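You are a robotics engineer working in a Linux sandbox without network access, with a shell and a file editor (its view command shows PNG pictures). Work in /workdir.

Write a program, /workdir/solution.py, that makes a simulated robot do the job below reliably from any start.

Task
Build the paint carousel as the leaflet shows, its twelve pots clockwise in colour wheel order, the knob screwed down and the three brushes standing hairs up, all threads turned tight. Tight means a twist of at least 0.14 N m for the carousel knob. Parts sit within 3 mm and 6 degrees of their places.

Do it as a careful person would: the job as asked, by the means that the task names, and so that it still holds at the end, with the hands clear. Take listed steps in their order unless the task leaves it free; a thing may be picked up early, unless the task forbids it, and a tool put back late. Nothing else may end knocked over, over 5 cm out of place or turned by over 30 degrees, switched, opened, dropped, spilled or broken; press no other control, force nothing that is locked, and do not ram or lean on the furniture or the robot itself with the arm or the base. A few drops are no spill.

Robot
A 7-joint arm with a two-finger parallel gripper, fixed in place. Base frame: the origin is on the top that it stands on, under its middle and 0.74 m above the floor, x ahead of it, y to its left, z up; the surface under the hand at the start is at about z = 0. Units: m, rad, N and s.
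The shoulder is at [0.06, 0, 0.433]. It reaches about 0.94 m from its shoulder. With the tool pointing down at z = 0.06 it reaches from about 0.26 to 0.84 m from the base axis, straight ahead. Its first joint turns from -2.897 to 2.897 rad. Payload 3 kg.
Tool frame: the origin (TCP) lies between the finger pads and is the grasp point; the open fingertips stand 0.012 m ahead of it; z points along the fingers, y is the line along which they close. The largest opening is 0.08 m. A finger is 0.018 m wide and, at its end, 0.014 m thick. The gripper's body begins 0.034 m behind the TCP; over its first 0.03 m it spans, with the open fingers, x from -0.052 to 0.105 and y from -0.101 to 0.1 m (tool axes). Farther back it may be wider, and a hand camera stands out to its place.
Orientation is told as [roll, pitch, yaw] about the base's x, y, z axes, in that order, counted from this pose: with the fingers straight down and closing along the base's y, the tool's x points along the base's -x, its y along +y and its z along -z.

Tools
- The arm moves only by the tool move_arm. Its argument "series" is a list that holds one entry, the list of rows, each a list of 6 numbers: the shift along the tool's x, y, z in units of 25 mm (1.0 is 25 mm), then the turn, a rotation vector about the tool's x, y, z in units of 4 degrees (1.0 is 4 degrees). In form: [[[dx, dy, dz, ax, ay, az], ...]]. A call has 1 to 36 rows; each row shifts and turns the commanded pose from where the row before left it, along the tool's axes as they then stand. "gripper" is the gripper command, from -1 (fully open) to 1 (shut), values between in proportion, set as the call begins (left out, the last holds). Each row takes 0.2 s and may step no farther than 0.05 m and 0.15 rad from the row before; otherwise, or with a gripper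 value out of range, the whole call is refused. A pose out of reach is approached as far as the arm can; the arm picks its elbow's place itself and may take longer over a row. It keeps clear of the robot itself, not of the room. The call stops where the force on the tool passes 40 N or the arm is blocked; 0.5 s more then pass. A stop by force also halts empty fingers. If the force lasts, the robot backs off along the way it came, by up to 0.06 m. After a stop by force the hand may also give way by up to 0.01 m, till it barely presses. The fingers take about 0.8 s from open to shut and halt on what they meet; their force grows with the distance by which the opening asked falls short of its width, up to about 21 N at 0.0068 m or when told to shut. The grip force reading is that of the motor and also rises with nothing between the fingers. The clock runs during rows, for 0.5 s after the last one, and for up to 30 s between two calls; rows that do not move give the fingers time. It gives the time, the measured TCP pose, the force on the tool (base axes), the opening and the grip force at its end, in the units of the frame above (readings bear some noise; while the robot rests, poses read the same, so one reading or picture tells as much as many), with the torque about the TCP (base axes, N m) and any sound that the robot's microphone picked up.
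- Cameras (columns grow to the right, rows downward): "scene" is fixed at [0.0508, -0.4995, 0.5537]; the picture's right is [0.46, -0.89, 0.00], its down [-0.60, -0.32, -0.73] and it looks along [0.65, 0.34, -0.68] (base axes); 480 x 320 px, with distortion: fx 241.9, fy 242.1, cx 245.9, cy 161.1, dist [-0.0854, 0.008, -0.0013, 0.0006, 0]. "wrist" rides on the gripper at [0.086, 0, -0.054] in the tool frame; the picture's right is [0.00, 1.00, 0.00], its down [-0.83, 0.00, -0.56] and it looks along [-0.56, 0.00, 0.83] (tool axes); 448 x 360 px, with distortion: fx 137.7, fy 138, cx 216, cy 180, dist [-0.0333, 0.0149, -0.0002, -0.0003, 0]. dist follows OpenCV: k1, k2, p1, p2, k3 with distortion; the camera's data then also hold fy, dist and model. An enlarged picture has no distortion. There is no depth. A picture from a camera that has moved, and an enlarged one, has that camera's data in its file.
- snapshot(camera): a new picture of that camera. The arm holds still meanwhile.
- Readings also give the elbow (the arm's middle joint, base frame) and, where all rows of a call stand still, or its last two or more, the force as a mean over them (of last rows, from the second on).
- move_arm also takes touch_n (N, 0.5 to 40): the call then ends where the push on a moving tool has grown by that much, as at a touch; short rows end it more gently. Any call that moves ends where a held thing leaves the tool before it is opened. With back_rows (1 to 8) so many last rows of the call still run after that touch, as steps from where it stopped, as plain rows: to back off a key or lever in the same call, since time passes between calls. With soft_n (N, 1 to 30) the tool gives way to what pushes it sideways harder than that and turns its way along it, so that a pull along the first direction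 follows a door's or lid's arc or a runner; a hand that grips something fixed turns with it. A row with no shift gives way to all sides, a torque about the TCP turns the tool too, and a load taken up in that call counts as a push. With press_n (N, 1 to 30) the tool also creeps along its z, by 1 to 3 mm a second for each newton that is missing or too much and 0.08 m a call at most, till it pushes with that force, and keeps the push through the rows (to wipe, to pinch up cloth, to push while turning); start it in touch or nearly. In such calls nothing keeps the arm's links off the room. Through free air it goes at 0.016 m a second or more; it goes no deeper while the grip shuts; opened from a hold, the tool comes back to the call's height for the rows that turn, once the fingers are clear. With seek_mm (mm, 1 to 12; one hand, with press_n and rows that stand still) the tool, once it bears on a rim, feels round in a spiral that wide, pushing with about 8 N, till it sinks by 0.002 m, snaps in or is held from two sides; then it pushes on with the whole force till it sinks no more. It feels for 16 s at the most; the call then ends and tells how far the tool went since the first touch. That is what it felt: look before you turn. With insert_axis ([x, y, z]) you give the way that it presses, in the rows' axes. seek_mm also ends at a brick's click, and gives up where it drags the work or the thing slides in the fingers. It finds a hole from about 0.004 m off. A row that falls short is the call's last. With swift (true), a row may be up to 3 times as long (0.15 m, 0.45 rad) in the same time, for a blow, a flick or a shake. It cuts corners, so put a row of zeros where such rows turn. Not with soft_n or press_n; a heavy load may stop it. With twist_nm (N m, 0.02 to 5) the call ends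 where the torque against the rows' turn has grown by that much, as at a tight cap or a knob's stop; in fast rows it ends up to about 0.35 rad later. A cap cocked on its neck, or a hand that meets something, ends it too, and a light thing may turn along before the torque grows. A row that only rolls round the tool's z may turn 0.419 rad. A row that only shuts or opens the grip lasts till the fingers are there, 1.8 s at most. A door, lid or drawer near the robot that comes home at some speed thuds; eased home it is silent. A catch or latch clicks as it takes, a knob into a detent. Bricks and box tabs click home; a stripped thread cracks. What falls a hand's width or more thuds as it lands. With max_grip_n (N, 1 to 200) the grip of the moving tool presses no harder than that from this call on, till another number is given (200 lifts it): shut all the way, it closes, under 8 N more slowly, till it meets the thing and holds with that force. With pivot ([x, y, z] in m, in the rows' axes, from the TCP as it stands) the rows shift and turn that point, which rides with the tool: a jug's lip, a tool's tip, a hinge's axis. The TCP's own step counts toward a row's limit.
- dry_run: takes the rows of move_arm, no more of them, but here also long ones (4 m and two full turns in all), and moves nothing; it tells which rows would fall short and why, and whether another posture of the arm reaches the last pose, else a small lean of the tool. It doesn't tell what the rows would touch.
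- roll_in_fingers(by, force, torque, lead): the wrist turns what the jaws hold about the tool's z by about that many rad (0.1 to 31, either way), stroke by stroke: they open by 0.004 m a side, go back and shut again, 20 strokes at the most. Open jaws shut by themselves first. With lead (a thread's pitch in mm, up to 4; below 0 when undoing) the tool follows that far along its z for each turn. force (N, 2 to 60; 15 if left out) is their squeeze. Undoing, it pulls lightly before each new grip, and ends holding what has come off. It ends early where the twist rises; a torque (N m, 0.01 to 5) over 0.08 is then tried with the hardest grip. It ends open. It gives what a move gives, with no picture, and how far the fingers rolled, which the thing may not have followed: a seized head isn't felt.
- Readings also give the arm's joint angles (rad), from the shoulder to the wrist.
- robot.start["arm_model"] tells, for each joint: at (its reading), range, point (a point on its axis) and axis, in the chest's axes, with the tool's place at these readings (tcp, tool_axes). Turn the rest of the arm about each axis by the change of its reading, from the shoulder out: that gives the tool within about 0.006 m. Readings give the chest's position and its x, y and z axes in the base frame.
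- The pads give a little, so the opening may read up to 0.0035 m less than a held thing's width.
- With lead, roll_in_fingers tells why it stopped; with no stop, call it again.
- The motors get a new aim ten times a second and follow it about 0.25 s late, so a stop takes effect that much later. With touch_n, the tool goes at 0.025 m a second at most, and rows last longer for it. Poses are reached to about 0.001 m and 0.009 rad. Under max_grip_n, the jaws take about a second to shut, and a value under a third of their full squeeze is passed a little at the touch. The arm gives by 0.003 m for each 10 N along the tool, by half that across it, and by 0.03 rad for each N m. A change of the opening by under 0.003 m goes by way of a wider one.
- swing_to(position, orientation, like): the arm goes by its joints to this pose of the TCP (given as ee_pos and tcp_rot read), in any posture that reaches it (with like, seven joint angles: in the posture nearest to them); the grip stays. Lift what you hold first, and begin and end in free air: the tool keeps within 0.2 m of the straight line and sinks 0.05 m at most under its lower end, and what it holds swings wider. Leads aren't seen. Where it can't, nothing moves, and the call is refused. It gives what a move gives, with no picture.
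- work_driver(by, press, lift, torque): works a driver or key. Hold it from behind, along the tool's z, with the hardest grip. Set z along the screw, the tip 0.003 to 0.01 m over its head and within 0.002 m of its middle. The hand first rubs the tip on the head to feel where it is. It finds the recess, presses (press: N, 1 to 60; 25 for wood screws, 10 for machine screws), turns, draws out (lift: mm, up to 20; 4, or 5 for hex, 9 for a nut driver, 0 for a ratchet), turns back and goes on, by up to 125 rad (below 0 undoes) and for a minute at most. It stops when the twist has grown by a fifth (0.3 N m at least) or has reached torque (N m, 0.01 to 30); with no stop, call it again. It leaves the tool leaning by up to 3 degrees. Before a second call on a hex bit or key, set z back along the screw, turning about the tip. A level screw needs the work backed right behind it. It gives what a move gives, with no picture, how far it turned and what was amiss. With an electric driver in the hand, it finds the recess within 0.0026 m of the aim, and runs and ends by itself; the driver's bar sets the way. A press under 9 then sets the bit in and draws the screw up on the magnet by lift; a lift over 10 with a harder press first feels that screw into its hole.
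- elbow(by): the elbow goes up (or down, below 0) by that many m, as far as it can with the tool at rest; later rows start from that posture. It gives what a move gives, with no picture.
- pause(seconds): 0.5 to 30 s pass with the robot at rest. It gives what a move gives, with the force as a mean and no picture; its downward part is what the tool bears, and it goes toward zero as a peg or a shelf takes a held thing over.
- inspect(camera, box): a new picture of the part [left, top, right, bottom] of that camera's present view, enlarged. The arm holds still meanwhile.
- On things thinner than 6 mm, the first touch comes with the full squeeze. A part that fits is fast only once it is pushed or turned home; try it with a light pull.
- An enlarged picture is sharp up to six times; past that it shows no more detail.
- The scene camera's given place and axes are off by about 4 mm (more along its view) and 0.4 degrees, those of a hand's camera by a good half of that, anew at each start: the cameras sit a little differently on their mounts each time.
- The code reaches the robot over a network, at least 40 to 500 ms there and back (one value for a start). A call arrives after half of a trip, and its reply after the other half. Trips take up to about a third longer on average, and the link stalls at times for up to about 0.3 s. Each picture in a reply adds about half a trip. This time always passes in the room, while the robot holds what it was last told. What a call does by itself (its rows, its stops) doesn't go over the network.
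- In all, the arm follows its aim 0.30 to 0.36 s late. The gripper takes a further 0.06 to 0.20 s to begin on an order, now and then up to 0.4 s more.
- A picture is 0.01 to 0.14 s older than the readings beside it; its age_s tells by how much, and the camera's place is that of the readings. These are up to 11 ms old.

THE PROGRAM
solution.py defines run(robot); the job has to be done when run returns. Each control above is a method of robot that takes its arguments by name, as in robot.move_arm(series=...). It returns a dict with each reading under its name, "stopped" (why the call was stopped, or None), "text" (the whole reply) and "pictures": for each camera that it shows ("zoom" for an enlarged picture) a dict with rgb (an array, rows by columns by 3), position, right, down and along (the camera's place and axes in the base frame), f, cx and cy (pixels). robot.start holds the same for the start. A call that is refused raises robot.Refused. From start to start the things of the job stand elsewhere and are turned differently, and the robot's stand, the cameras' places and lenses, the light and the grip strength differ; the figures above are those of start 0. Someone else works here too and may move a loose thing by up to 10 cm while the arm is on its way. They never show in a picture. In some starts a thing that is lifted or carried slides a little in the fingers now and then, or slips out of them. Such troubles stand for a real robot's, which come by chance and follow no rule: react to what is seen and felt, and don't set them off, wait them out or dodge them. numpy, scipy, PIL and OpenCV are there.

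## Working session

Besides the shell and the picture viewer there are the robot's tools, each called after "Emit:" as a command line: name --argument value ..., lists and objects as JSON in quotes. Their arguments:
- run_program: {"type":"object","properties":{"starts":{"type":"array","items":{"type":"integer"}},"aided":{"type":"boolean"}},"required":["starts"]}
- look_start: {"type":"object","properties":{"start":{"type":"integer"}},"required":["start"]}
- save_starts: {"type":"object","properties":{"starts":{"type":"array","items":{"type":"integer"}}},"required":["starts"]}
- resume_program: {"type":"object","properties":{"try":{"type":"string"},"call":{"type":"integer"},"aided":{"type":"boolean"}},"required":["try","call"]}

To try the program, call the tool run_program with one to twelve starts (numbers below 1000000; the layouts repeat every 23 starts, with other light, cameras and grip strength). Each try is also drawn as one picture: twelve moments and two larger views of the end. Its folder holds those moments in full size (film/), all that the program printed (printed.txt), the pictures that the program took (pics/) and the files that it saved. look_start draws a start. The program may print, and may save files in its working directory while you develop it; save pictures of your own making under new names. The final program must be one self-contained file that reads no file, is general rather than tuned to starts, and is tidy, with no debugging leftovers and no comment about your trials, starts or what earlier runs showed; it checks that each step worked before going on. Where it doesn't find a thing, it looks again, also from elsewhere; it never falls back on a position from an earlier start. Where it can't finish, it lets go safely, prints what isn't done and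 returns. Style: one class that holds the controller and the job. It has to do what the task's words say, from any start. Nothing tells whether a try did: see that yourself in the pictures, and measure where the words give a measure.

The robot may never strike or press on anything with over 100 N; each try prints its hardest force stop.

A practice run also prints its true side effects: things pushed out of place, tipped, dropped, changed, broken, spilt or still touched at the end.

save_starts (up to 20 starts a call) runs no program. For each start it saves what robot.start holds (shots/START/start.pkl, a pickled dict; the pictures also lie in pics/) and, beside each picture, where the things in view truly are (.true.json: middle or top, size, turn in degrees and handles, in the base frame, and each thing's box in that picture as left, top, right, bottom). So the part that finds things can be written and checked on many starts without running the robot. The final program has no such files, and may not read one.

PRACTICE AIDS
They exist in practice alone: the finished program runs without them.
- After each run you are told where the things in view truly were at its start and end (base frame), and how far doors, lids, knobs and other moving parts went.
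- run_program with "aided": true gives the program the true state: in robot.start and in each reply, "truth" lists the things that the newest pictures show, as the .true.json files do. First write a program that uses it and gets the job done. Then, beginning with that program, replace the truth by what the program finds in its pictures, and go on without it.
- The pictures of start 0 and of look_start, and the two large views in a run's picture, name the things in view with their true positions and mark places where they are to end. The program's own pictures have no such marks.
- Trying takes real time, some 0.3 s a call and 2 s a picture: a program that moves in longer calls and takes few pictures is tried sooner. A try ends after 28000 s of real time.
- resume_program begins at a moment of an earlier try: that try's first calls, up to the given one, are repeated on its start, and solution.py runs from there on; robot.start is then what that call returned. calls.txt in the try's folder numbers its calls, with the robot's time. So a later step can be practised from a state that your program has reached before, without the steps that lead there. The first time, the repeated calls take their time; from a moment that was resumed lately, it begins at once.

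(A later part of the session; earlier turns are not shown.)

```bash
cd /workdir; ls; wc -l src/*.py dev/*.py; cat dev/build.sh; cat src/10_head.py src/20_geometry.py src/25_class.py
```

```text
dev
pics
runs
shots
solution.py
src
start0
view
    88 src/10_head.py
   183 src/20_geometry.py
    30 src/25_class.py
   107 src/27_arm.py
   188 src/30_sight.py
   401 src/40_measure.py
   143 src/45_search.py
   293 src/50_move.py
   271 src/60_job.py
     9 dev/a1.py
    10 dev/a2.py
    20 dev/a3.py
     9 dev/a4.py
    23 dev/a5.py
    12 dev/a6.py
    15 dev/a7.py
     9 dev/data.py
    12 dev/e1.py
    25 dev/ed.py
    15 dev/h1.py
    56 dev/lib0.py
    15 dev/m.py
    12 dev/mont.py
    16 dev/off.py
    24 dev/opt.py
    26 dev/p0.py
    27 dev/p1.py
    27 dev/q1.py
    12 dev/q2.py
     9 dev/s1.py
     8 dev/s2.py
  1410 dev/sol.py
    27 dev/t1.py
    31 dev/t2.py
    17 dev/t3.py
    13 dev/t4.py
    24 dev/t5.py
    29 dev/t6.py
    27 dev/t7.py
    25 dev/t8.py
    10 dev/tab.py
   134 dev/tail.py
    56 dev/v0.py
  3898 total
#!/bin/sh
# usage: build.sh [final | dev [state.pkl]]
cd /workdir
cat src/*.py > dev/sol.py
case "$1" in
final) cp dev/sol.py solution.py;;
dev) python - "$2" <<'PY'
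import sys,base64,zlib,re
t=open('/workdir/dev/tail.py').read()
if sys.argv[1]:
    n=int(re.search(r'state_(\d+)',sys.argv[1]).group(1))
    t=t.replace('#STATE_HERE','STATE=%r\nDEVOPT["call"]=%d'%(base64.b64encode(zlib.compress(open(sys.argv[1],'rb').read())),n))
open('/workdir/solution.py','w').write(open('/workdir/dev/sol.py').read()+t+open('/workdir/dev/opt.py').read())
PY
;;
esac
"""Builds the paint carousel from its loose parts, as its leaflet shows.

The wrist camera maps the table and measures each part; a small planner picks
the hand's turn and lean for each grip so that hand and arm stay clear of
everything else.  A pose is [x, y, z, yaw, lean]: the jaws always close along a
level line, and a positive lean lifts the camera's side of the hand.
"""
from types import SimpleNamespace as Record

import cv2
import numpy as np
from scipy.optimize import least_squares, linear_sum_assignment
from scipy.spatial.transform import Rotation

# ---------------------------------------------------------------- the parts

# Colours are ranges of hue, saturation and value, with the table scaled to TABLE_RGB.
WHEEL = {"red": ((-2, 5), (.45, 1), (100, 300)), "coral": ((13, 19), (.45, 1), (115, 340)),
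         "orange": ((30, 38), (.5, 1), (120, 340)), "amber": ((45, 53), (.55, 1), (115, 320)),
         "yellow": ((57, 71), (.5, 1), (125, 350)), "lime": ((79, 86), (.55, 1), (115, 320)),
         "green": ((131, 141), (.5, 1), (75, 210)), "teal": ((172, 181), (.5, 1), (85, 260)),
         "blue": ((211, 219), (.5, 1), (110, 320)), "indigo": ((226, 243), (.28, 1), (45, 160)),
         "violet": ((263, 274), (.38, 1), (90, 270)), "magenta": ((321, 330), (.45, 1), (105, 300))}
TABLE_RGB = np.float32([85, 112, 90])

UPRIGHT = (0, .25, -.25, .45, -.45, .72, .85, 1.0)
LEANING = (.72, .85, .45, .25, 0, -.25, -.45)


def shape(*pieces, marks=(), rest=0., printed=False, **more):
    """A part that is round about its axis, made of convex pieces, each a list of (radius, height).

    marks: circles that show on its end faces; rest: its underside's height in store; printed: its
    top bears letters or holes; face: (radius, height) of the disc seen from above; grip: (radius,
    height) where the jaws take hold; free: the lift that takes it off what it stands on; leans:
    the hand's, best first.
    """
    solids = [(max(piece)[0], piece[0][1], piece[-1][1]) for piece in pieces]
    return Record(pieces=pieces, solids=solids, radius=max(solids)[0], height=solids[-1][2],
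                  marks=marks, rest=rest, printed=printed, **more)


SHAPES = {
    "foot": shape([(.075, 0), (.075, .014)], [(.045, .014), (.02, .022)], [(.005, .022), (.005, .147)],
                  marks=[(.003, .147), (.005, .134)], face=(.075, .012), colour=((175, 420), (0, .7), (0, 85))),
    "washer": shape([(.0258, 0), (.0258, .005)], marks=[(.0062, .005)], rest=.012,
                    face=(.026, .005), colour=((37, 54), (.4, 1), (90, 400)),
                    grip=(.026, .0065), free=.016, leans=LEANING),
    "turntable": shape([(.126, 0), (.126, .013)], [(.018, .013), (.018, .048)],
                       marks=[(.018, .048), (.0057, .048)],
                       face=(.126, .013), colour=((30, 56), (.25, .65), (85, 400)),
                       grip=(.018, .036), free=.006, leans=LEANING),
    "pot": shape([(.0148, 0), (.0163, .002), (.0163, .034)], [(.0169, .034), (.0169, .0448), (.016, .046)],
                 printed=True, face=(.017, .046), colour=None, grip=(.017, .038), free=.008, leans=UPRIGHT),
    "sleeve": shape([(.0119, 0), (.0119, .0195), (.0115, .02)],
                    face=(.012, .02), colour=((0, 360), (0, .6), (0, 60)),
                    grip=(.012, .016), free=.008, leans=LEANING),
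    "block": shape([(.02887, 0), (.02887, .04)], printed=True,
                   face=(.029, .04), colour=((0, 360), (0, .2), (140, 400)),
                   grip=(.029, .03), free=.008, leans=LEANING),
    "knob": shape([(.0072, 0), (.0072, .0044)],
                  [(.0119, .0044), (.0119, .015), (.0096, .0179), (.0047, .0202)], marks=[(.0072, 0)],
                  face=(.012, .015), colour=((38, 58), (.55, 1), (60, 400)),
                  grip=(.012, .0155), free=.008, leans=UPRIGHT),
    "brush": shape([(.0048, 0), (.005, .13)], [(.005, .13), (.006, .15)], rest=.005,
                   face=(.006, .15), colour=((28, 55), (.2, .65), (110, 400)),
                   grip=(.005, .1), free=.04, leans=(.72, .85, 1.0)),
}
HANDLE = Record(length=.1, colour=((190, 220), (.5, 1), (25, 200)))
RACK = Record(half=(.072, .026), top=.035, pitch=.048, colour=((8, 40), (.35, 1), (25, 135)))
PEG = Record(radius=.016, top=.019)
LEAFLET = Record(width=.425, run=.155, top=.255, depth=.2)
POST = Record(top=.147, shoulder=.134, lead_mm=1.25, tight=.14)
POCKETS = Record(ring=.1, radius=.0174, rim=.04, floor=.031)
BRUSH_HOLES = Record(ring=.0195, radius=.0068, rim=.135, floor=.1)
# Height of each part's underside on the finished post.
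SEATS = {"washer": .022, "turntable": .027, "sleeve": .075, "block": .095, "knob": .136}

# ---------------------------------------------------------------- the robot

TOOL_DOWN = np.diag([-1., 1., -1.])
CAMERA = np.array([.086, 0, -.054])
CAMERA_AXES = np.array([[0, 1, 0], [-.8267, 0, -.5625], [-.5625, 0, .8267]])
WAIST = np.array([.06, 0.])
STAND = Record(low=(-.195, -.128, .072), high=(.147, .217, .101))
STAND_COLUMNS = [(.06, 0, .09, .1, .55), (-.02, 0, .1, .1, .2), (-.16, .17, .04, .1, 1.2),
                 (0, .03, .11, 0, .1)]
MIN_GAP = .003


# ---------------------------------------------------------------- geometry

def wrap(angle):
    return (angle + np.pi) % (2 * np.pi) - np.pi


def heading(angle):
    return np.stack([np.cos(angle), np.sin(angle)], -1)


def bearing(xy):
    """Direction of a place as seen from the arm's first joint."""
    return np.arctan2(xy[..., 1] - WAIST[1], xy[..., 0] - WAIST[0])


def tool_axes(yaw, lean):
    """The tool's axes as columns; works on arrays too."""
    cy, sy, cl, sl = np.broadcast_arrays(np.cos(yaw), np.sin(yaw), np.cos(lean), np.sin(lean))
    rows = [[-cy * cl, -sy, -cy * sl], [-sy * cl, cy, -sy * sl], [sl, 0 * sl, -cl]]
    return np.stack([np.stack(row, -1) for row in rows], -2)


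def circle(centre, radius, angles):
    return np.asarray(centre) + np.c_[radius * heading(angles), 0 * angles]


def turn_z(angle):
    return Rotation.from_rotvec([0, 0, angle]).as_matrix()


def stance(form, xy, z, tilt=0., facing=0.):
    """Turn and shift of a part with its middle over xy, its lowest point at z and its top tilted toward facing."""
    turn = Rotation.from_euler("yz", [tilt, facing]).as_matrix()
    lowest = min(height * np.cos(tilt) - radius * abs(np.sin(tilt))
                 for piece in form.pieces for radius, height in piece)
    return turn, np.r_[xy - turn[:2, 2] * form.height / 2, z - lowest]


def part_frame(part):
    return stance(part.shape, part.xy, part.z, part.tilt, part.facing)


def skin(form):
    """Points on a part's surface, in its own frame."""
    return np.vstack([circle([0, 0, z], radius, np.linspace(0, 2 * np.pi, int(8 + 500 * radius), endpoint=False))
                      for radius, z0, z1 in form.solids for z in np.linspace(z0, z1, int(2 + 60 * (z1 - z0)))])


def grip_poses(form, hold, xy, z, yaws):
    """The hand's poses, one for each yaw, when it holds a part that is at this place.

    A hold has the TCP's offset in the part's frame, the hand's lean at which the part is upright,
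    and the tilt that the part has, or is to have, toward the hand's yaw.
    """
    turn, shift = stance(form, np.zeros(2), z, hold.tilt)
    ahead, aside, height = shift + turn @ hold.offset
    yaws = np.atleast_1d(yaws)
    return np.c_[xy + ahead * heading(yaws) + aside * heading(yaws + np.pi / 2),
                 height + 0 * yaws, yaws, hold.lean + hold.tilt + 0 * yaws]


def changed(record, **changes):
    return Record(**{**vars(record), **changes})


def box_skin(low, high, step=.012):
    """Points on the faces of a box."""
    grid = np.meshgrid(*[np.linspace(a, b, max(2, int(np.ceil((b - a) / step)) + 1))
                         for a, b in zip(low, high)])
    points = np.stack(grid, -1).reshape(-1, 3)
    return points[(np.isclose(points, low) | np.isclose(points, high)).any(1)]


def box_planes(centre, angle, half, bottom, top):
    """An upright box as rows (normal, offset); inside, normal . p - offset < 0."""
    planes = [[0, 0, 1, top], [0, 0, -1, -bottom]]
    for k in range(4):
        normal = heading(angle + k * np.pi / 2)
        planes.append([*normal, 0, normal @ centre + half[k % 2]])
    return np.array(planes, float)


def finger_points(opening):
    one = np.array([[x, opening / 2 + y, z] for z, thick in ((.012, .014), (0, .016), (-.011, .018),
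                                                            (-.022, .024), (-.034, .028))
                    for x in (-.0095, 0, .0095) for y in (0, thick)])
    return np.vstack([one, one * [1, -1, 1]])


def hand_points():
    """The skin of the hand without its fingers, in the tool frame."""
    body = box_skin((-.02, -.102, -.105), (.02, .102, -.034))
    body[:, 0] *= 1 + (-.034 - body[:, 2]) * 7.5
    camera = box_skin((-.0135,) * 3, (.0135,) * 3, .014) @ CAMERA_AXES + [.0925, 0, -.062]
    stalk = np.vstack([np.linspace([.033, y, -.084], [.078, y, -.063], 6) for y in (-.006, .006)])
    flange = [circle([0, 0, z], .046, np.arange(16) * np.pi / 8) for z in (-.103, -.125, -.15)]
    return np.vstack([body, camera, stalk, *flange,
                      box_skin((-.052, -.018, -.082), (-.03, .018, -.039)),
                      box_skin((-.032, -.092, -.142), (.032, -.04, -.1), .03),
                      box_skin((-.007, .04, -.127), (.007, .106, -.1), .03)])


HAND = hand_points()


# ---------------------------------------------------------------- pictures

def colour_match(hsv, colour):
    """How well each pixel fits the given hue, saturation and value ranges, 0 to 1."""
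    (h0, h1), (s0, s1), (v0, v1) = colour
    hue = np.abs((hsv[..., 0] - (h0 + h1) / 2 + 180) % 360 - 180) - (h1 - h0) / 2
    if s0 == 0:
        hue = np.minimum(hue, (hsv[..., 1] - .12) * 140)
    saturation = np.maximum(s0 - hsv[..., 1], hsv[..., 1] - s1)
    value = np.maximum(v0 - hsv[..., 2], hsv[..., 2] - v1)
    return (np.clip(1 - hue / 14, 0, 1) * np.clip(1 - saturation / .12, 0, 1)
            * np.clip(1 - value / 25, 0, 1)).astype(np.float32)


def is_table(rgb):
    red, green, blue = np.moveaxis(np.log(rgb), -1, 0)
    return (green - red > .14) & (2 * green - red - blue > .36) & (green > np.log(40))


def disc_response(match, radius, cell):
    """High where a disc of this radius matches and the ring around it does not."""
    reach = int(np.ceil((radius * 1.1 + .011) / cell))
    distance = np.hypot(*np.mgrid[-reach:reach + 1, -reach:reach + 1]) * cell
    inside = distance <= radius - .001
    ring = (distance >= radius * 1.1 + .002) & (distance <= radius * 1.1 + .011)
    return cv2.filter2D(match, -1, np.float32(inside / inside.sum() - ring / ring.sum()))


def peaks(response, count, spacing):
    """The (column, row) of the highest separate peaks."""
    response, found = response.copy(), []
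    for _ in range(count):
        found.append(cv2.minMaxLoc(response)[3])
        cv2.circle(response, found[-1], int(spacing), -1., -1)
    return found


def outline(form, eye):
    """Points and tangents of a part's edges as they show from eye, all in the part's own frame."""
    ahead = np.array([0, 0, form.height / 2]) - eye
    across = np.linalg.svd(ahead[None])[2][1:]

    def flat(points):
        return np.float32((points - eye) @ across.T / ((points - eye) @ ahead)[:, None])

    hulls, edges = [], []
    for piece in form.pieces:
        rings = np.vstack([circle([0, 0, z], radius, np.arange(96) * np.pi / 48) for radius, z in piece])
        hulls.append(rings[cv2.convexHull(flat(rings), returnPoints=False)[:, 0]])
    loops = [np.vstack([hull, hull[:1]]) for hull in hulls]
    lengths = [np.r_[0, np.cumsum(np.linalg.norm(np.diff(flat(loop), axis=0), axis=1))] for loop in loops]
    spacing = max(length[-1] for length in lengths) / 96
    for loop, length, hull in zip(loops, lengths, hulls):
        stations = np.arange(spacing / 2, length[-1], spacing)
        points = np.stack([np.interp(stations, length, column) for column in loop.T], 1)
        tangents = np.diff(loop, axis=0)[np.searchsorted(length, stations) - 1]
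        shown = np.ones(len(points), bool)
        for other in [flat(other) for other in hulls if other is not hull]:
            shown &= np.array([cv2.pointPolygonTest(other, point, False) < 0 for point in flat(points).tolist()], bool)
        edges.append((points[shown], tangents[shown] / np.linalg.norm(tangents[shown], axis=1, keepdims=True)))
    edges += [ring_outline([[0, 0, z]], radius) for radius, z in form.marks
              if (eye[2] - z) * np.sign(z - 1e-4) > .4 * np.linalg.norm(ahead)]
    return joined(*edges)


def ring_outline(centres, radius):
    """Points and tangents of level circles about these centres."""
    angles = np.arange(32) * np.pi / 16
    return (np.vstack([circle(centre, radius, angles) for centre in centres]),
            np.tile(circle([0, 0, 0], 1, angles + np.pi / 2), (len(centres), 1)))


def joined(*outlines):
    return tuple(np.vstack(column) for column in zip(*outlines))




class CarouselBuilder:
    """The controller and the job.  A step that fails raises RuntimeError."""

    def __init__(self, robot):
        self.robot = robot
        self.model = {key: np.array(value, float) for key, value in robot.start["arm_model"].items()}
        self.chest = np.array(robot.start["chest position"])
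        self.optics = {key: robot.start["pictures"]["wrist"][key] for key in ("f", "cx", "cy")}
        self.lens = np.zeros(6)
        self.tint = self.rack = self.held = self.hold = self.pockets = self.holes = None
        self.walls = []
        self.gain = np.ones(3, np.float32)
        self.parts = {}
        for name in ("foot", "washer", "turntable", *WHEEL, "sleeve", "block", "knob",
                     "brush 1", "brush 2", "brush 3"):
            kind = "pot" if name in WHEEL else name.split()[0]
            form = SHAPES[kind]
            self.parts[name] = Record(name=name, kind=kind, shape=form, colour=WHEEL.get(name, form.colour),
                                      state="lost", xy=None, z=form.rest, tilt=0., facing=0., home=None, handled=False)
        self.foot = self.parts["foot"]
        self.pots = [self.parts[name] for name in WHEEL]
        self.brushes = [part for part in self.parts.values() if part.kind == "brush"]
        self.read(robot.start)

    def standing(self):
        """The parts that stand about on the table, the foot and the brushes apart."""
        return [part for part in self.parts.values()
                if part.state == "loose" and not part.tilt and part.kind not in ("foot", "brush")]
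```

```bash
cd /workdir; cat src/27_arm.py src/30_sight.py
```

```text
    # ------------------------------------------------------------ the arm and what it must miss

    def forward(self, joints):
        """For rows of joint angles: the tool's place and axes, and each joint's point and axis."""
        model, count = self.model, len(joints)
        turn, shift = np.tile(np.eye(3), (count, 1, 1)), np.tile(self.chest, (count, 1))
        points, axes = [], []
        for k, (point, axis) in enumerate(zip(model["point"], model["axis"])):
            points.append(turn @ point + shift)
            axes.append(turn @ axis)
            turn = turn @ Rotation.from_rotvec(np.outer(joints[:, k] - model["at"][k], axis)).as_matrix()
            shift = points[-1] - turn @ point
        return turn @ model["tcp"] + shift, turn @ model["tool_axes"].T, np.stack(points, 1), np.stack(axes, 1)

    def inverse(self, poses):
        """Joint angles with the elbow high, and whether they reach each pose."""
        goal, side = tool_axes(poses[:, 3], poses[:, 4]), bearing(poses)
        joints = np.tile([0, .4, 0, 2.0, 0, .7, 0], (len(poses), 1))
        joints[:, 0], joints[:, 6] = side, side - poses[:, 3]
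        low, high = self.model["range"].T + [[.06], [-.06]]
        for step in range(45):
            tcp, tool, points, axes = self.forward(joints)
            twist = Rotation.from_matrix(goal @ tool.transpose(0, 2, 1)).as_rotvec()
            error = np.c_[poses[:, :3] - tcp, .3 * twist]
            jacobian = np.concatenate([np.cross(axes, tcp[:, None] - points), .3 * axes], 2)
            pull = np.array([0, 0, 1, 0, .02, 0, 0]) * (2e-3 if step < 33 else 0)
            normal = jacobian @ jacobian.transpose(0, 2, 1) + np.diag(pull + (2e-3 if step < 15 else 2e-4))
            change = np.linalg.solve(normal, jacobian @ error[..., None] - (pull * joints)[..., None])[..., 0]
            joints = np.clip(joints + np.clip(change, -.3, .3), low, high)
        return joints, np.linalg.norm(error, axis=1) < .001

    def obstacles(self, skip=()):
        """Upright cylinders (x, y, radius, bottom, top) and convex blocks (rows of planes)."""
        low, high = np.array(STAND.low), np.array(STAND.high)
        cylinders = list(STAND_COLUMNS)
        blocks = [box_planes((low + high)[:2] / 2, 0, (high - low)[:2] / 2, low[2], high[2])]
        for part in self.parts.values():
            if part.state not in ("loose", "mounted") or part.name in skip:
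                continue
            if part.tilt:
                turn, shift = part_frame(part)
                planes = box_planes(np.zeros(2), 0, [part.shape.radius] * 2, 0, part.shape.height)
                normals = planes[:, :3] @ turn.T
                blocks.append(np.c_[normals, planes[:, 3] + normals @ shift])
            else:
                cylinders += [(*part.xy, r, part.z + z0, part.z + z1) for r, z0, z1 in part.shape.solids]
        if self.parts["washer"].home is not None:
            cylinders.append((*self.parts["washer"].home, PEG.radius, 0, PEG.top))
        if self.rack:
            blocks.append(box_planes(self.rack.xy, self.rack.angle, RACK.half, 0, RACK.top))
        sheet = self.leaflet
        slope = np.r_[-sheet.back * LEAFLET.top, LEAFLET.run] / np.hypot(LEAFLET.top, LEAFLET.run)
        stand = box_planes(sheet.middle + sheet.back * LEAFLET.depth / 2, np.arctan2(*sheet.back[::-1]),
                           (LEAFLET.depth / 2, sheet.half), 0, LEAFLET.top)
        blocks.append(np.vstack([stand, np.r_[slope, slope[:2] @ sheet.middle]]))
        return cylinders, blocks + [-wall[None] for wall in self.walls]

    def gaps(self, points, radii=0., skip=()):
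        """For each row of points, its distance from each obstacle, up to 0.05."""
        cylinders, blocks = self.obstacles(skip)
        points = points.astype(np.float32)
        radii = np.broadcast_to(np.float32(radii), points.shape[1:2])
        low, high = points.min(0) - radii[:, None] - .05, points.max(0) + radii[:, None] + .05
        result = np.full((len(points), len(cylinders) + len(blocks)), .05)
        for k, (x, y, radius, bottom, top) in enumerate(cylinders):
            near = ((low < [x + radius, y + radius, top]) & (high > [x - radius, y - radius, bottom])).all(1)
            if near.any():
                p = points[:, near]
                across = np.hypot(p[..., 0] - x, p[..., 1] - y) - radius
                along = np.maximum(bottom - p[..., 2], p[..., 2] - top)
                distance = np.where((across > 0) & (along > 0), np.hypot(across, along),
                                    np.maximum(across, along))
                result[:, k] = (distance - radii[near]).min(1)
        for k, planes in enumerate(blocks, len(cylinders)):
            distance = np.max([points @ plane[:3] - plane[3] for plane in np.float32(planes)], 0)
            result[:, k] = (distance - radii).min(1)
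        return np.minimum(result, .05)

    def hand_gaps(self, tcp, tool, opening, load=None, skip=()):
        """Distances of the hand, and of what it holds, from each obstacle and the table."""
        local = np.vstack([HAND, finger_points(opening)] + ([] if load is None else [load]))
        points = local @ tool.transpose(0, 2, 1) + tcp[:, None]
        return np.c_[self.gaps(points, skip=skip), points[:, :len(HAND), 2].min(1).clip(max=.05)]

    def pose_gaps(self, poses, opening, load=None, skip=()):
        return self.hand_gaps(poses[:, :3], tool_axes(poses[:, 3], poses[:, 4]), opening, load, skip)

    def arm_gaps(self, joints):
        """Distances of forearm and wrist from each obstacle and the table."""
        _, _, points, axes = self.forward(joints)
        elbow, wrist, last, along, side = points[:, 3], points[:, 5], points[:, 6], axes[:, 4], axes[:, 5]
        last = last + axes[:, 6] * np.sum((wrist - last) * axes[:, 6], 1, keepdims=True)
        balls = [(elbow, .085), (wrist - .3 * along, .075), (wrist - .22 * along, .065), (wrist, .06),
                 (last, .052), (last + .04 * axes[:, 6], .05), (last - .045 * axes[:, 6], .052)]
        balls += [(wrist + sign * .075 * side - back * along, radius)
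                  for sign in (-1, 1) for back, radius in ((0, .055), (.08, .045), (.15, .04))]
        centres, radii = np.stack([ball[0] for ball in balls], 1), np.array([ball[1] for ball in balls])
        return np.c_[self.gaps(centres, radii), (centres[..., 2] - radii).min(1).clip(max=.05)]

    @staticmethod
    def load_points(part, hold):
        """The skin of a part in the tool frame, held as given."""
        return (skin(part.shape) - hold.offset) @ tool_axes(0., hold.lean)

    def load(self):
        return self.load_points(self.held, self.hold) if self.held else None

    # ------------------------------------------------------------ seeing

    def make_view(self, picture):
        """A picture with its colours set by the table's, and what the hand hides in it."""
        rgb = picture["rgb"].astype(np.float32) + 1
        self.balance(rgb)
        axes = np.array([picture["right"], picture["down"], picture["along"]])
        view = Record(rgb=cv2.GaussianBlur(rgb * self.gain, (0, 0), .8), f=picture["f"],
                      centre=np.array([picture["cx"], picture["cy"]]),
                      position=np.array(picture["position"]),
                      axes=Rotation.from_matrix(axes).as_matrix())
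        view.clear = np.zeros(rgb.shape[:2], np.uint8)
        view.clear[2:-2, 2:-2] = 1
        view.clear[np.arange(len(rgb)) > view.centre[1] + .72 * view.f] = 0
        tool = view.axes.T @ CAMERA_AXES
        fingers = (finger_points(self.opening) - CAMERA) @ tool.T + view.position
        for finger in np.split(fingers, 2):
            self.hide(view, finger, .0015 if self.lens.any() else .007)
        return view

    def balance(self, rgb):
        """Follows the camera's exposure and cast by the colour of the green table."""
        pixels = rgb[::4, ::4].reshape(-1, 3)
        pixels = pixels[(pixels[:, 1] > 25) & (pixels.max(1) < 250)]
        tint = np.log(pixels[:, [0, 2]] / pixels[:, 1:2])
        if self.tint is None:
            green = tint[(tint[:, 0] < -.08) & (tint[:, 1] < 0) & (tint[:, 0] > -.7)]
            self.tint = np.median(green, 0)
        guess = self.tint
        for _ in range(3):
            table = np.linalg.norm(tint - guess, axis=1) < .1
            if table.sum() < rgb.size / 48 * .04:
                return
            guess = np.median(tint[table], 0)
        if np.linalg.norm(guess - self.tint) < .15:
            self.gain = TABLE_RGB / np.median(pixels[table], 0)

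    def hide(self, view, points, margin=0.):
        """Marks the outline of these points as hidden in a view."""
        eye, axes = self.eye(view)
        depth = (points - eye) @ axes[2]
        if depth.min() > .005:
            hull = cv2.convexHull(np.int32(np.clip(self.project(view, points), -5000, 5000)))
            cv2.fillConvexPoly(view.clear, hull, 0)
            cv2.polylines(view.clear, [hull], True, 0, 1 + int(2 * margin * view.f / depth.mean()))

    def eye(self, view, lens=None):
        """A view's true place and axes, given the camera's offset on its mount."""
        lens = self.lens if lens is None else lens
        return (view.position + lens[:3] @ view.axes,
                Rotation.from_rotvec(lens[3:]).as_matrix() @ view.axes)

    def project(self, view, points, lens=None):
        eye, axes = self.eye(view, lens)
        local = (points - eye) @ axes.T
        return local[..., :2] / np.maximum(local[..., 2:], 1e-3) * view.f + view.centre

    def chart(self, views, height, low, high, cell):
        """The views laid together on a level plane, as hue, saturation and value."""
        size = tuple(int(n) for n in np.ceil((np.asarray(high) - low) / cell))
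        x, y = np.meshgrid(*[np.float32(low[k] + cell * np.arange(size[k])) for k in (0, 1)])
        total, weights = np.zeros(x.shape + (3,), np.float32), np.zeros_like(x)
        for view in views:
            eye, axes = self.eye(view)
            pinhole = np.array([[view.f, 0, view.centre[0]], [0, view.f, view.centre[1]], [0, 0, 1]])
            plane = axes @ np.c_[[cell, 0, 0], [0, cell, 0], np.r_[low, height] - eye]
            laid = cv2.warpPerspective(np.dstack([view.rgb, np.float32(view.clear)]), pinhole @ plane,
                                       size, flags=cv2.INTER_LINEAR | cv2.WARP_INVERSE_MAP)
            dx, dy, dz = x - eye[0], y - eye[1], height - eye[2]
            ahead = dx * axes[2, 0] + dy * axes[2, 1] + dz * axes[2, 2] > 0
            weight = np.float32((laid[..., 3] > .99) * ahead * (view.f / (dx**2 + dy**2 + dz**2))**2)
            total += laid[..., :3] * weight[..., None]
            weights += weight
        seen = weights > 0
        rgb = np.where(seen[..., None], total / np.maximum(weights, 1e-6)[..., None], TABLE_RGB)
        return Record(rgb=rgb, hsv=cv2.cvtColor(rgb, cv2.COLOR_RGB2HSV), seen=seen, xy=np.dstack([x, y]))

    def map_room(self, views):
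        """Finds the table's edges and the leaflet; the walls stand behind it and at the edge to its left."""
        chart = self.chart(views, 0, (-.7, -1.2), (1.3, 1.2), .004)
        green = cv2.morphologyEx(np.uint8(is_table(chart.rgb) & chart.seen), cv2.MORPH_OPEN, np.ones((7, 7)))
        _, labels, stats, _ = cv2.connectedComponentsWithStats(green)
        points = chart.xy[labels == 1 + np.argmax(stats[1:, cv2.CC_STAT_AREA])]
        centre, size, angle = cv2.minAreaRect(points)
        self.table = box_planes(np.array(centre), np.radians(angle), np.array(size) / 2, 0, 0)[2:]
        self.bounds = points.min(0) - .02, points.max(0) + .02
        paper = colour_match(chart.hsv, ((0, 360), (0, .17), (125, 400))) * self.on_table(chart.xy, .02)
        paper = cv2.morphologyEx(np.uint8(paper > .5), cv2.MORPH_CLOSE, np.ones((5, 5)))
        paper = cv2.morphologyEx(paper, cv2.MORPH_OPEN, np.ones((3, 3)))
        _, labels, stats, _ = cv2.connectedComponentsWithStats(paper)
        sheet = chart.xy[labels == 1 + np.argmax(stats[1:, cv2.CC_STAT_AREA])]
        long_sides = self.table[int(size[0] > size[1])::2]
        rear = min(long_sides, key=lambda edge: edge[3] - edge[:2] @ sheet.mean(0))
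        back, along = rear[:2], np.array([-rear[1], rear[0]])
        depth = sheet @ back
        front = np.percentile(depth, .5)
        ends = np.percentile(sheet[depth < front + .03] @ along, [.5, 99.5])
        self.leaflet = Record(middle=back * front + along * ends.mean(), back=back, along=along,
                              half=(LEAFLET.width + abs(LEAFLET.width - np.ptp(ends))) / 2)
        side = max(self.table, key=lambda edge: edge[:2] @ along)
        self.walls = [np.r_[back, 0, front + LEAFLET.depth], side]

    def on_table(self, xy, margin=0.):
        return (xy @ self.table[:, :2].T - self.table[:, 3] < -margin).all(-1)

    def open_ground(self, xy):
        """Where on the table a loose thing can be."""
        offset = xy - self.leaflet.middle
        behind = ((offset @ self.leaflet.back > -.005)
                  & (np.abs(offset @ self.leaflet.along) < self.leaflet.half))
        under = ((xy > np.add(STAND.low[:2], .003)) & (xy < np.subtract(STAND.high[:2], .003))).all(-1)
        return self.on_table(xy, .005) & ~behind & ~under

    def find_rack(self, views):
        """Finds the brush rack, and with it the brushes that have not left it."""
        cell = .003
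        chart = self.chart(views, RACK.top, *self.bounds, cell)
        match = colour_match(chart.hsv, RACK.colour)
        ground, best = self.open_ground(chart.xy), (0, None, None)
        grid = np.stack(np.meshgrid(*[np.arange(-32, 33) * cell] * 2), -1)
        for angle in np.radians(np.arange(0, 180, 4)):
            local = np.abs(grid @ np.c_[heading(angle), heading(angle + np.pi / 2)])
            inside = (local < [.066, .017]).all(-1)
            around = (local < [.088, .042]).all(-1) & (local > [.072, .027]).any(-1)
            kernel = np.float32(inside / inside.sum() - around / around.sum())
            _, score, _, (i, j) = cv2.minMaxLoc(cv2.filter2D(match, -1, kernel) * ground)
            if score > best[0]:
                best = score, chart.xy[j, i].astype(float), angle
        score, xy, angle = best
        if score < .4 or self.rack and np.linalg.norm(xy - self.rack.xy) < .01:
            return
        if self.rack:
            angle = self.rack.angle + wrap(2 * (angle - self.rack.angle)) / 2
        self.rack = Record(xy=xy, angle=angle)
        for k, brush in enumerate(self.brushes):
            brush.home = xy + (k - 1) * RACK.pitch * heading(angle)
            if not brush.handled:
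                brush.xy, brush.state = brush.home, "loose"

    def find_parts(self, views, parts, bounds=None, least=.25):
        """Shares the discs seen in these views out among standing parts: {name: xy} of those that show."""
        if not parts:
            return {}
        cell, charts, responses = .002, {}, []
        for part in parts:
            radius, height = part.shape.face
            height += part.z
            if height not in charts:
                charts[height] = self.chart(views, height, *(bounds or self.bounds), cell)
            chart = charts[height]
            responses.append(disc_response(colour_match(chart.hsv, part.colour), radius, cell))
        ground = self.open_ground(chart.xy)
        if self.rack:
            rack = box_planes(self.rack.xy, self.rack.angle, RACK.half, 0, 0)[2:]
            ground &= (chart.xy @ rack[:, :2].T - rack[:, 3]).max(-1) > .004
        known = ("loose",) if parts[0].kind == "foot" else ("loose", "mounted")
        for other in self.parts.values():
            if other.state in known and all(other is not part for part in parts):
                ground &= np.linalg.norm(chart.xy - other.xy, axis=-1) > other.shape.face[0] + .005
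        responses = np.array(responses) * ground
        spots = peaks(responses.max(0), len(parts) + 8, .034 / cell)
        spots = [(slice(max(j - 5, 0), j + 6), slice(max(i - 5, 0), i + 6)) for i, j in spots]
        scores = np.array([[response[spot].max() for spot in spots] for response in responses])
        found = {}
        for k, n in zip(*linear_sum_assignment(-scores)):
            if scores[k, n] > least:
                best = np.argmax(responses[k][spots[n]])
                found[parts[k].name] = chart.xy[spots[n]].reshape(-1, 2)[best].astype(float)
        return found

    def blobs(self, views, part, height, bounds, cell=.002):
        """Middles and long directions of the patches that have a part's colour, the likeliest first."""
        chart, form = self.chart(views, height, *bounds, cell), part.shape
        colour = HANDLE.colour if part.kind == "brush" else part.colour
        mask = np.uint8((colour_match(chart.hsv, colour) > .5) & self.on_table(chart.xy))
        mask = cv2.morphologyEx(mask, cv2.MORPH_OPEN, np.ones((int(.004 / cell) | 1,) * 2))
        gap = int(min(form.height / 2, .024) / cell) | 1
        count, labels = cv2.connectedComponents(cv2.morphologyEx(mask, cv2.MORPH_CLOSE, np.ones((gap, gap))))
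        found = []
        for label in range(1, count):
            points = chart.xy[labels == label].astype(float)
            share = len(points) * cell**2 / (form.radius * max(1.4 * form.height, 3 * form.radius))
            if .2 < share < 6:
                middle, long_axis = points.mean(0), np.linalg.eigh(np.cov(points.T))[1][:, 1]
                cost = abs(np.log(share)) + (0 if part.xy is None else 3 * np.linalg.norm(middle - part.xy))
                found.append(Record(xy=middle, angle=np.arctan2(*long_axis[::-1]), cost=cost))
        return sorted(found, key=lambda blob: blob.cost)
```

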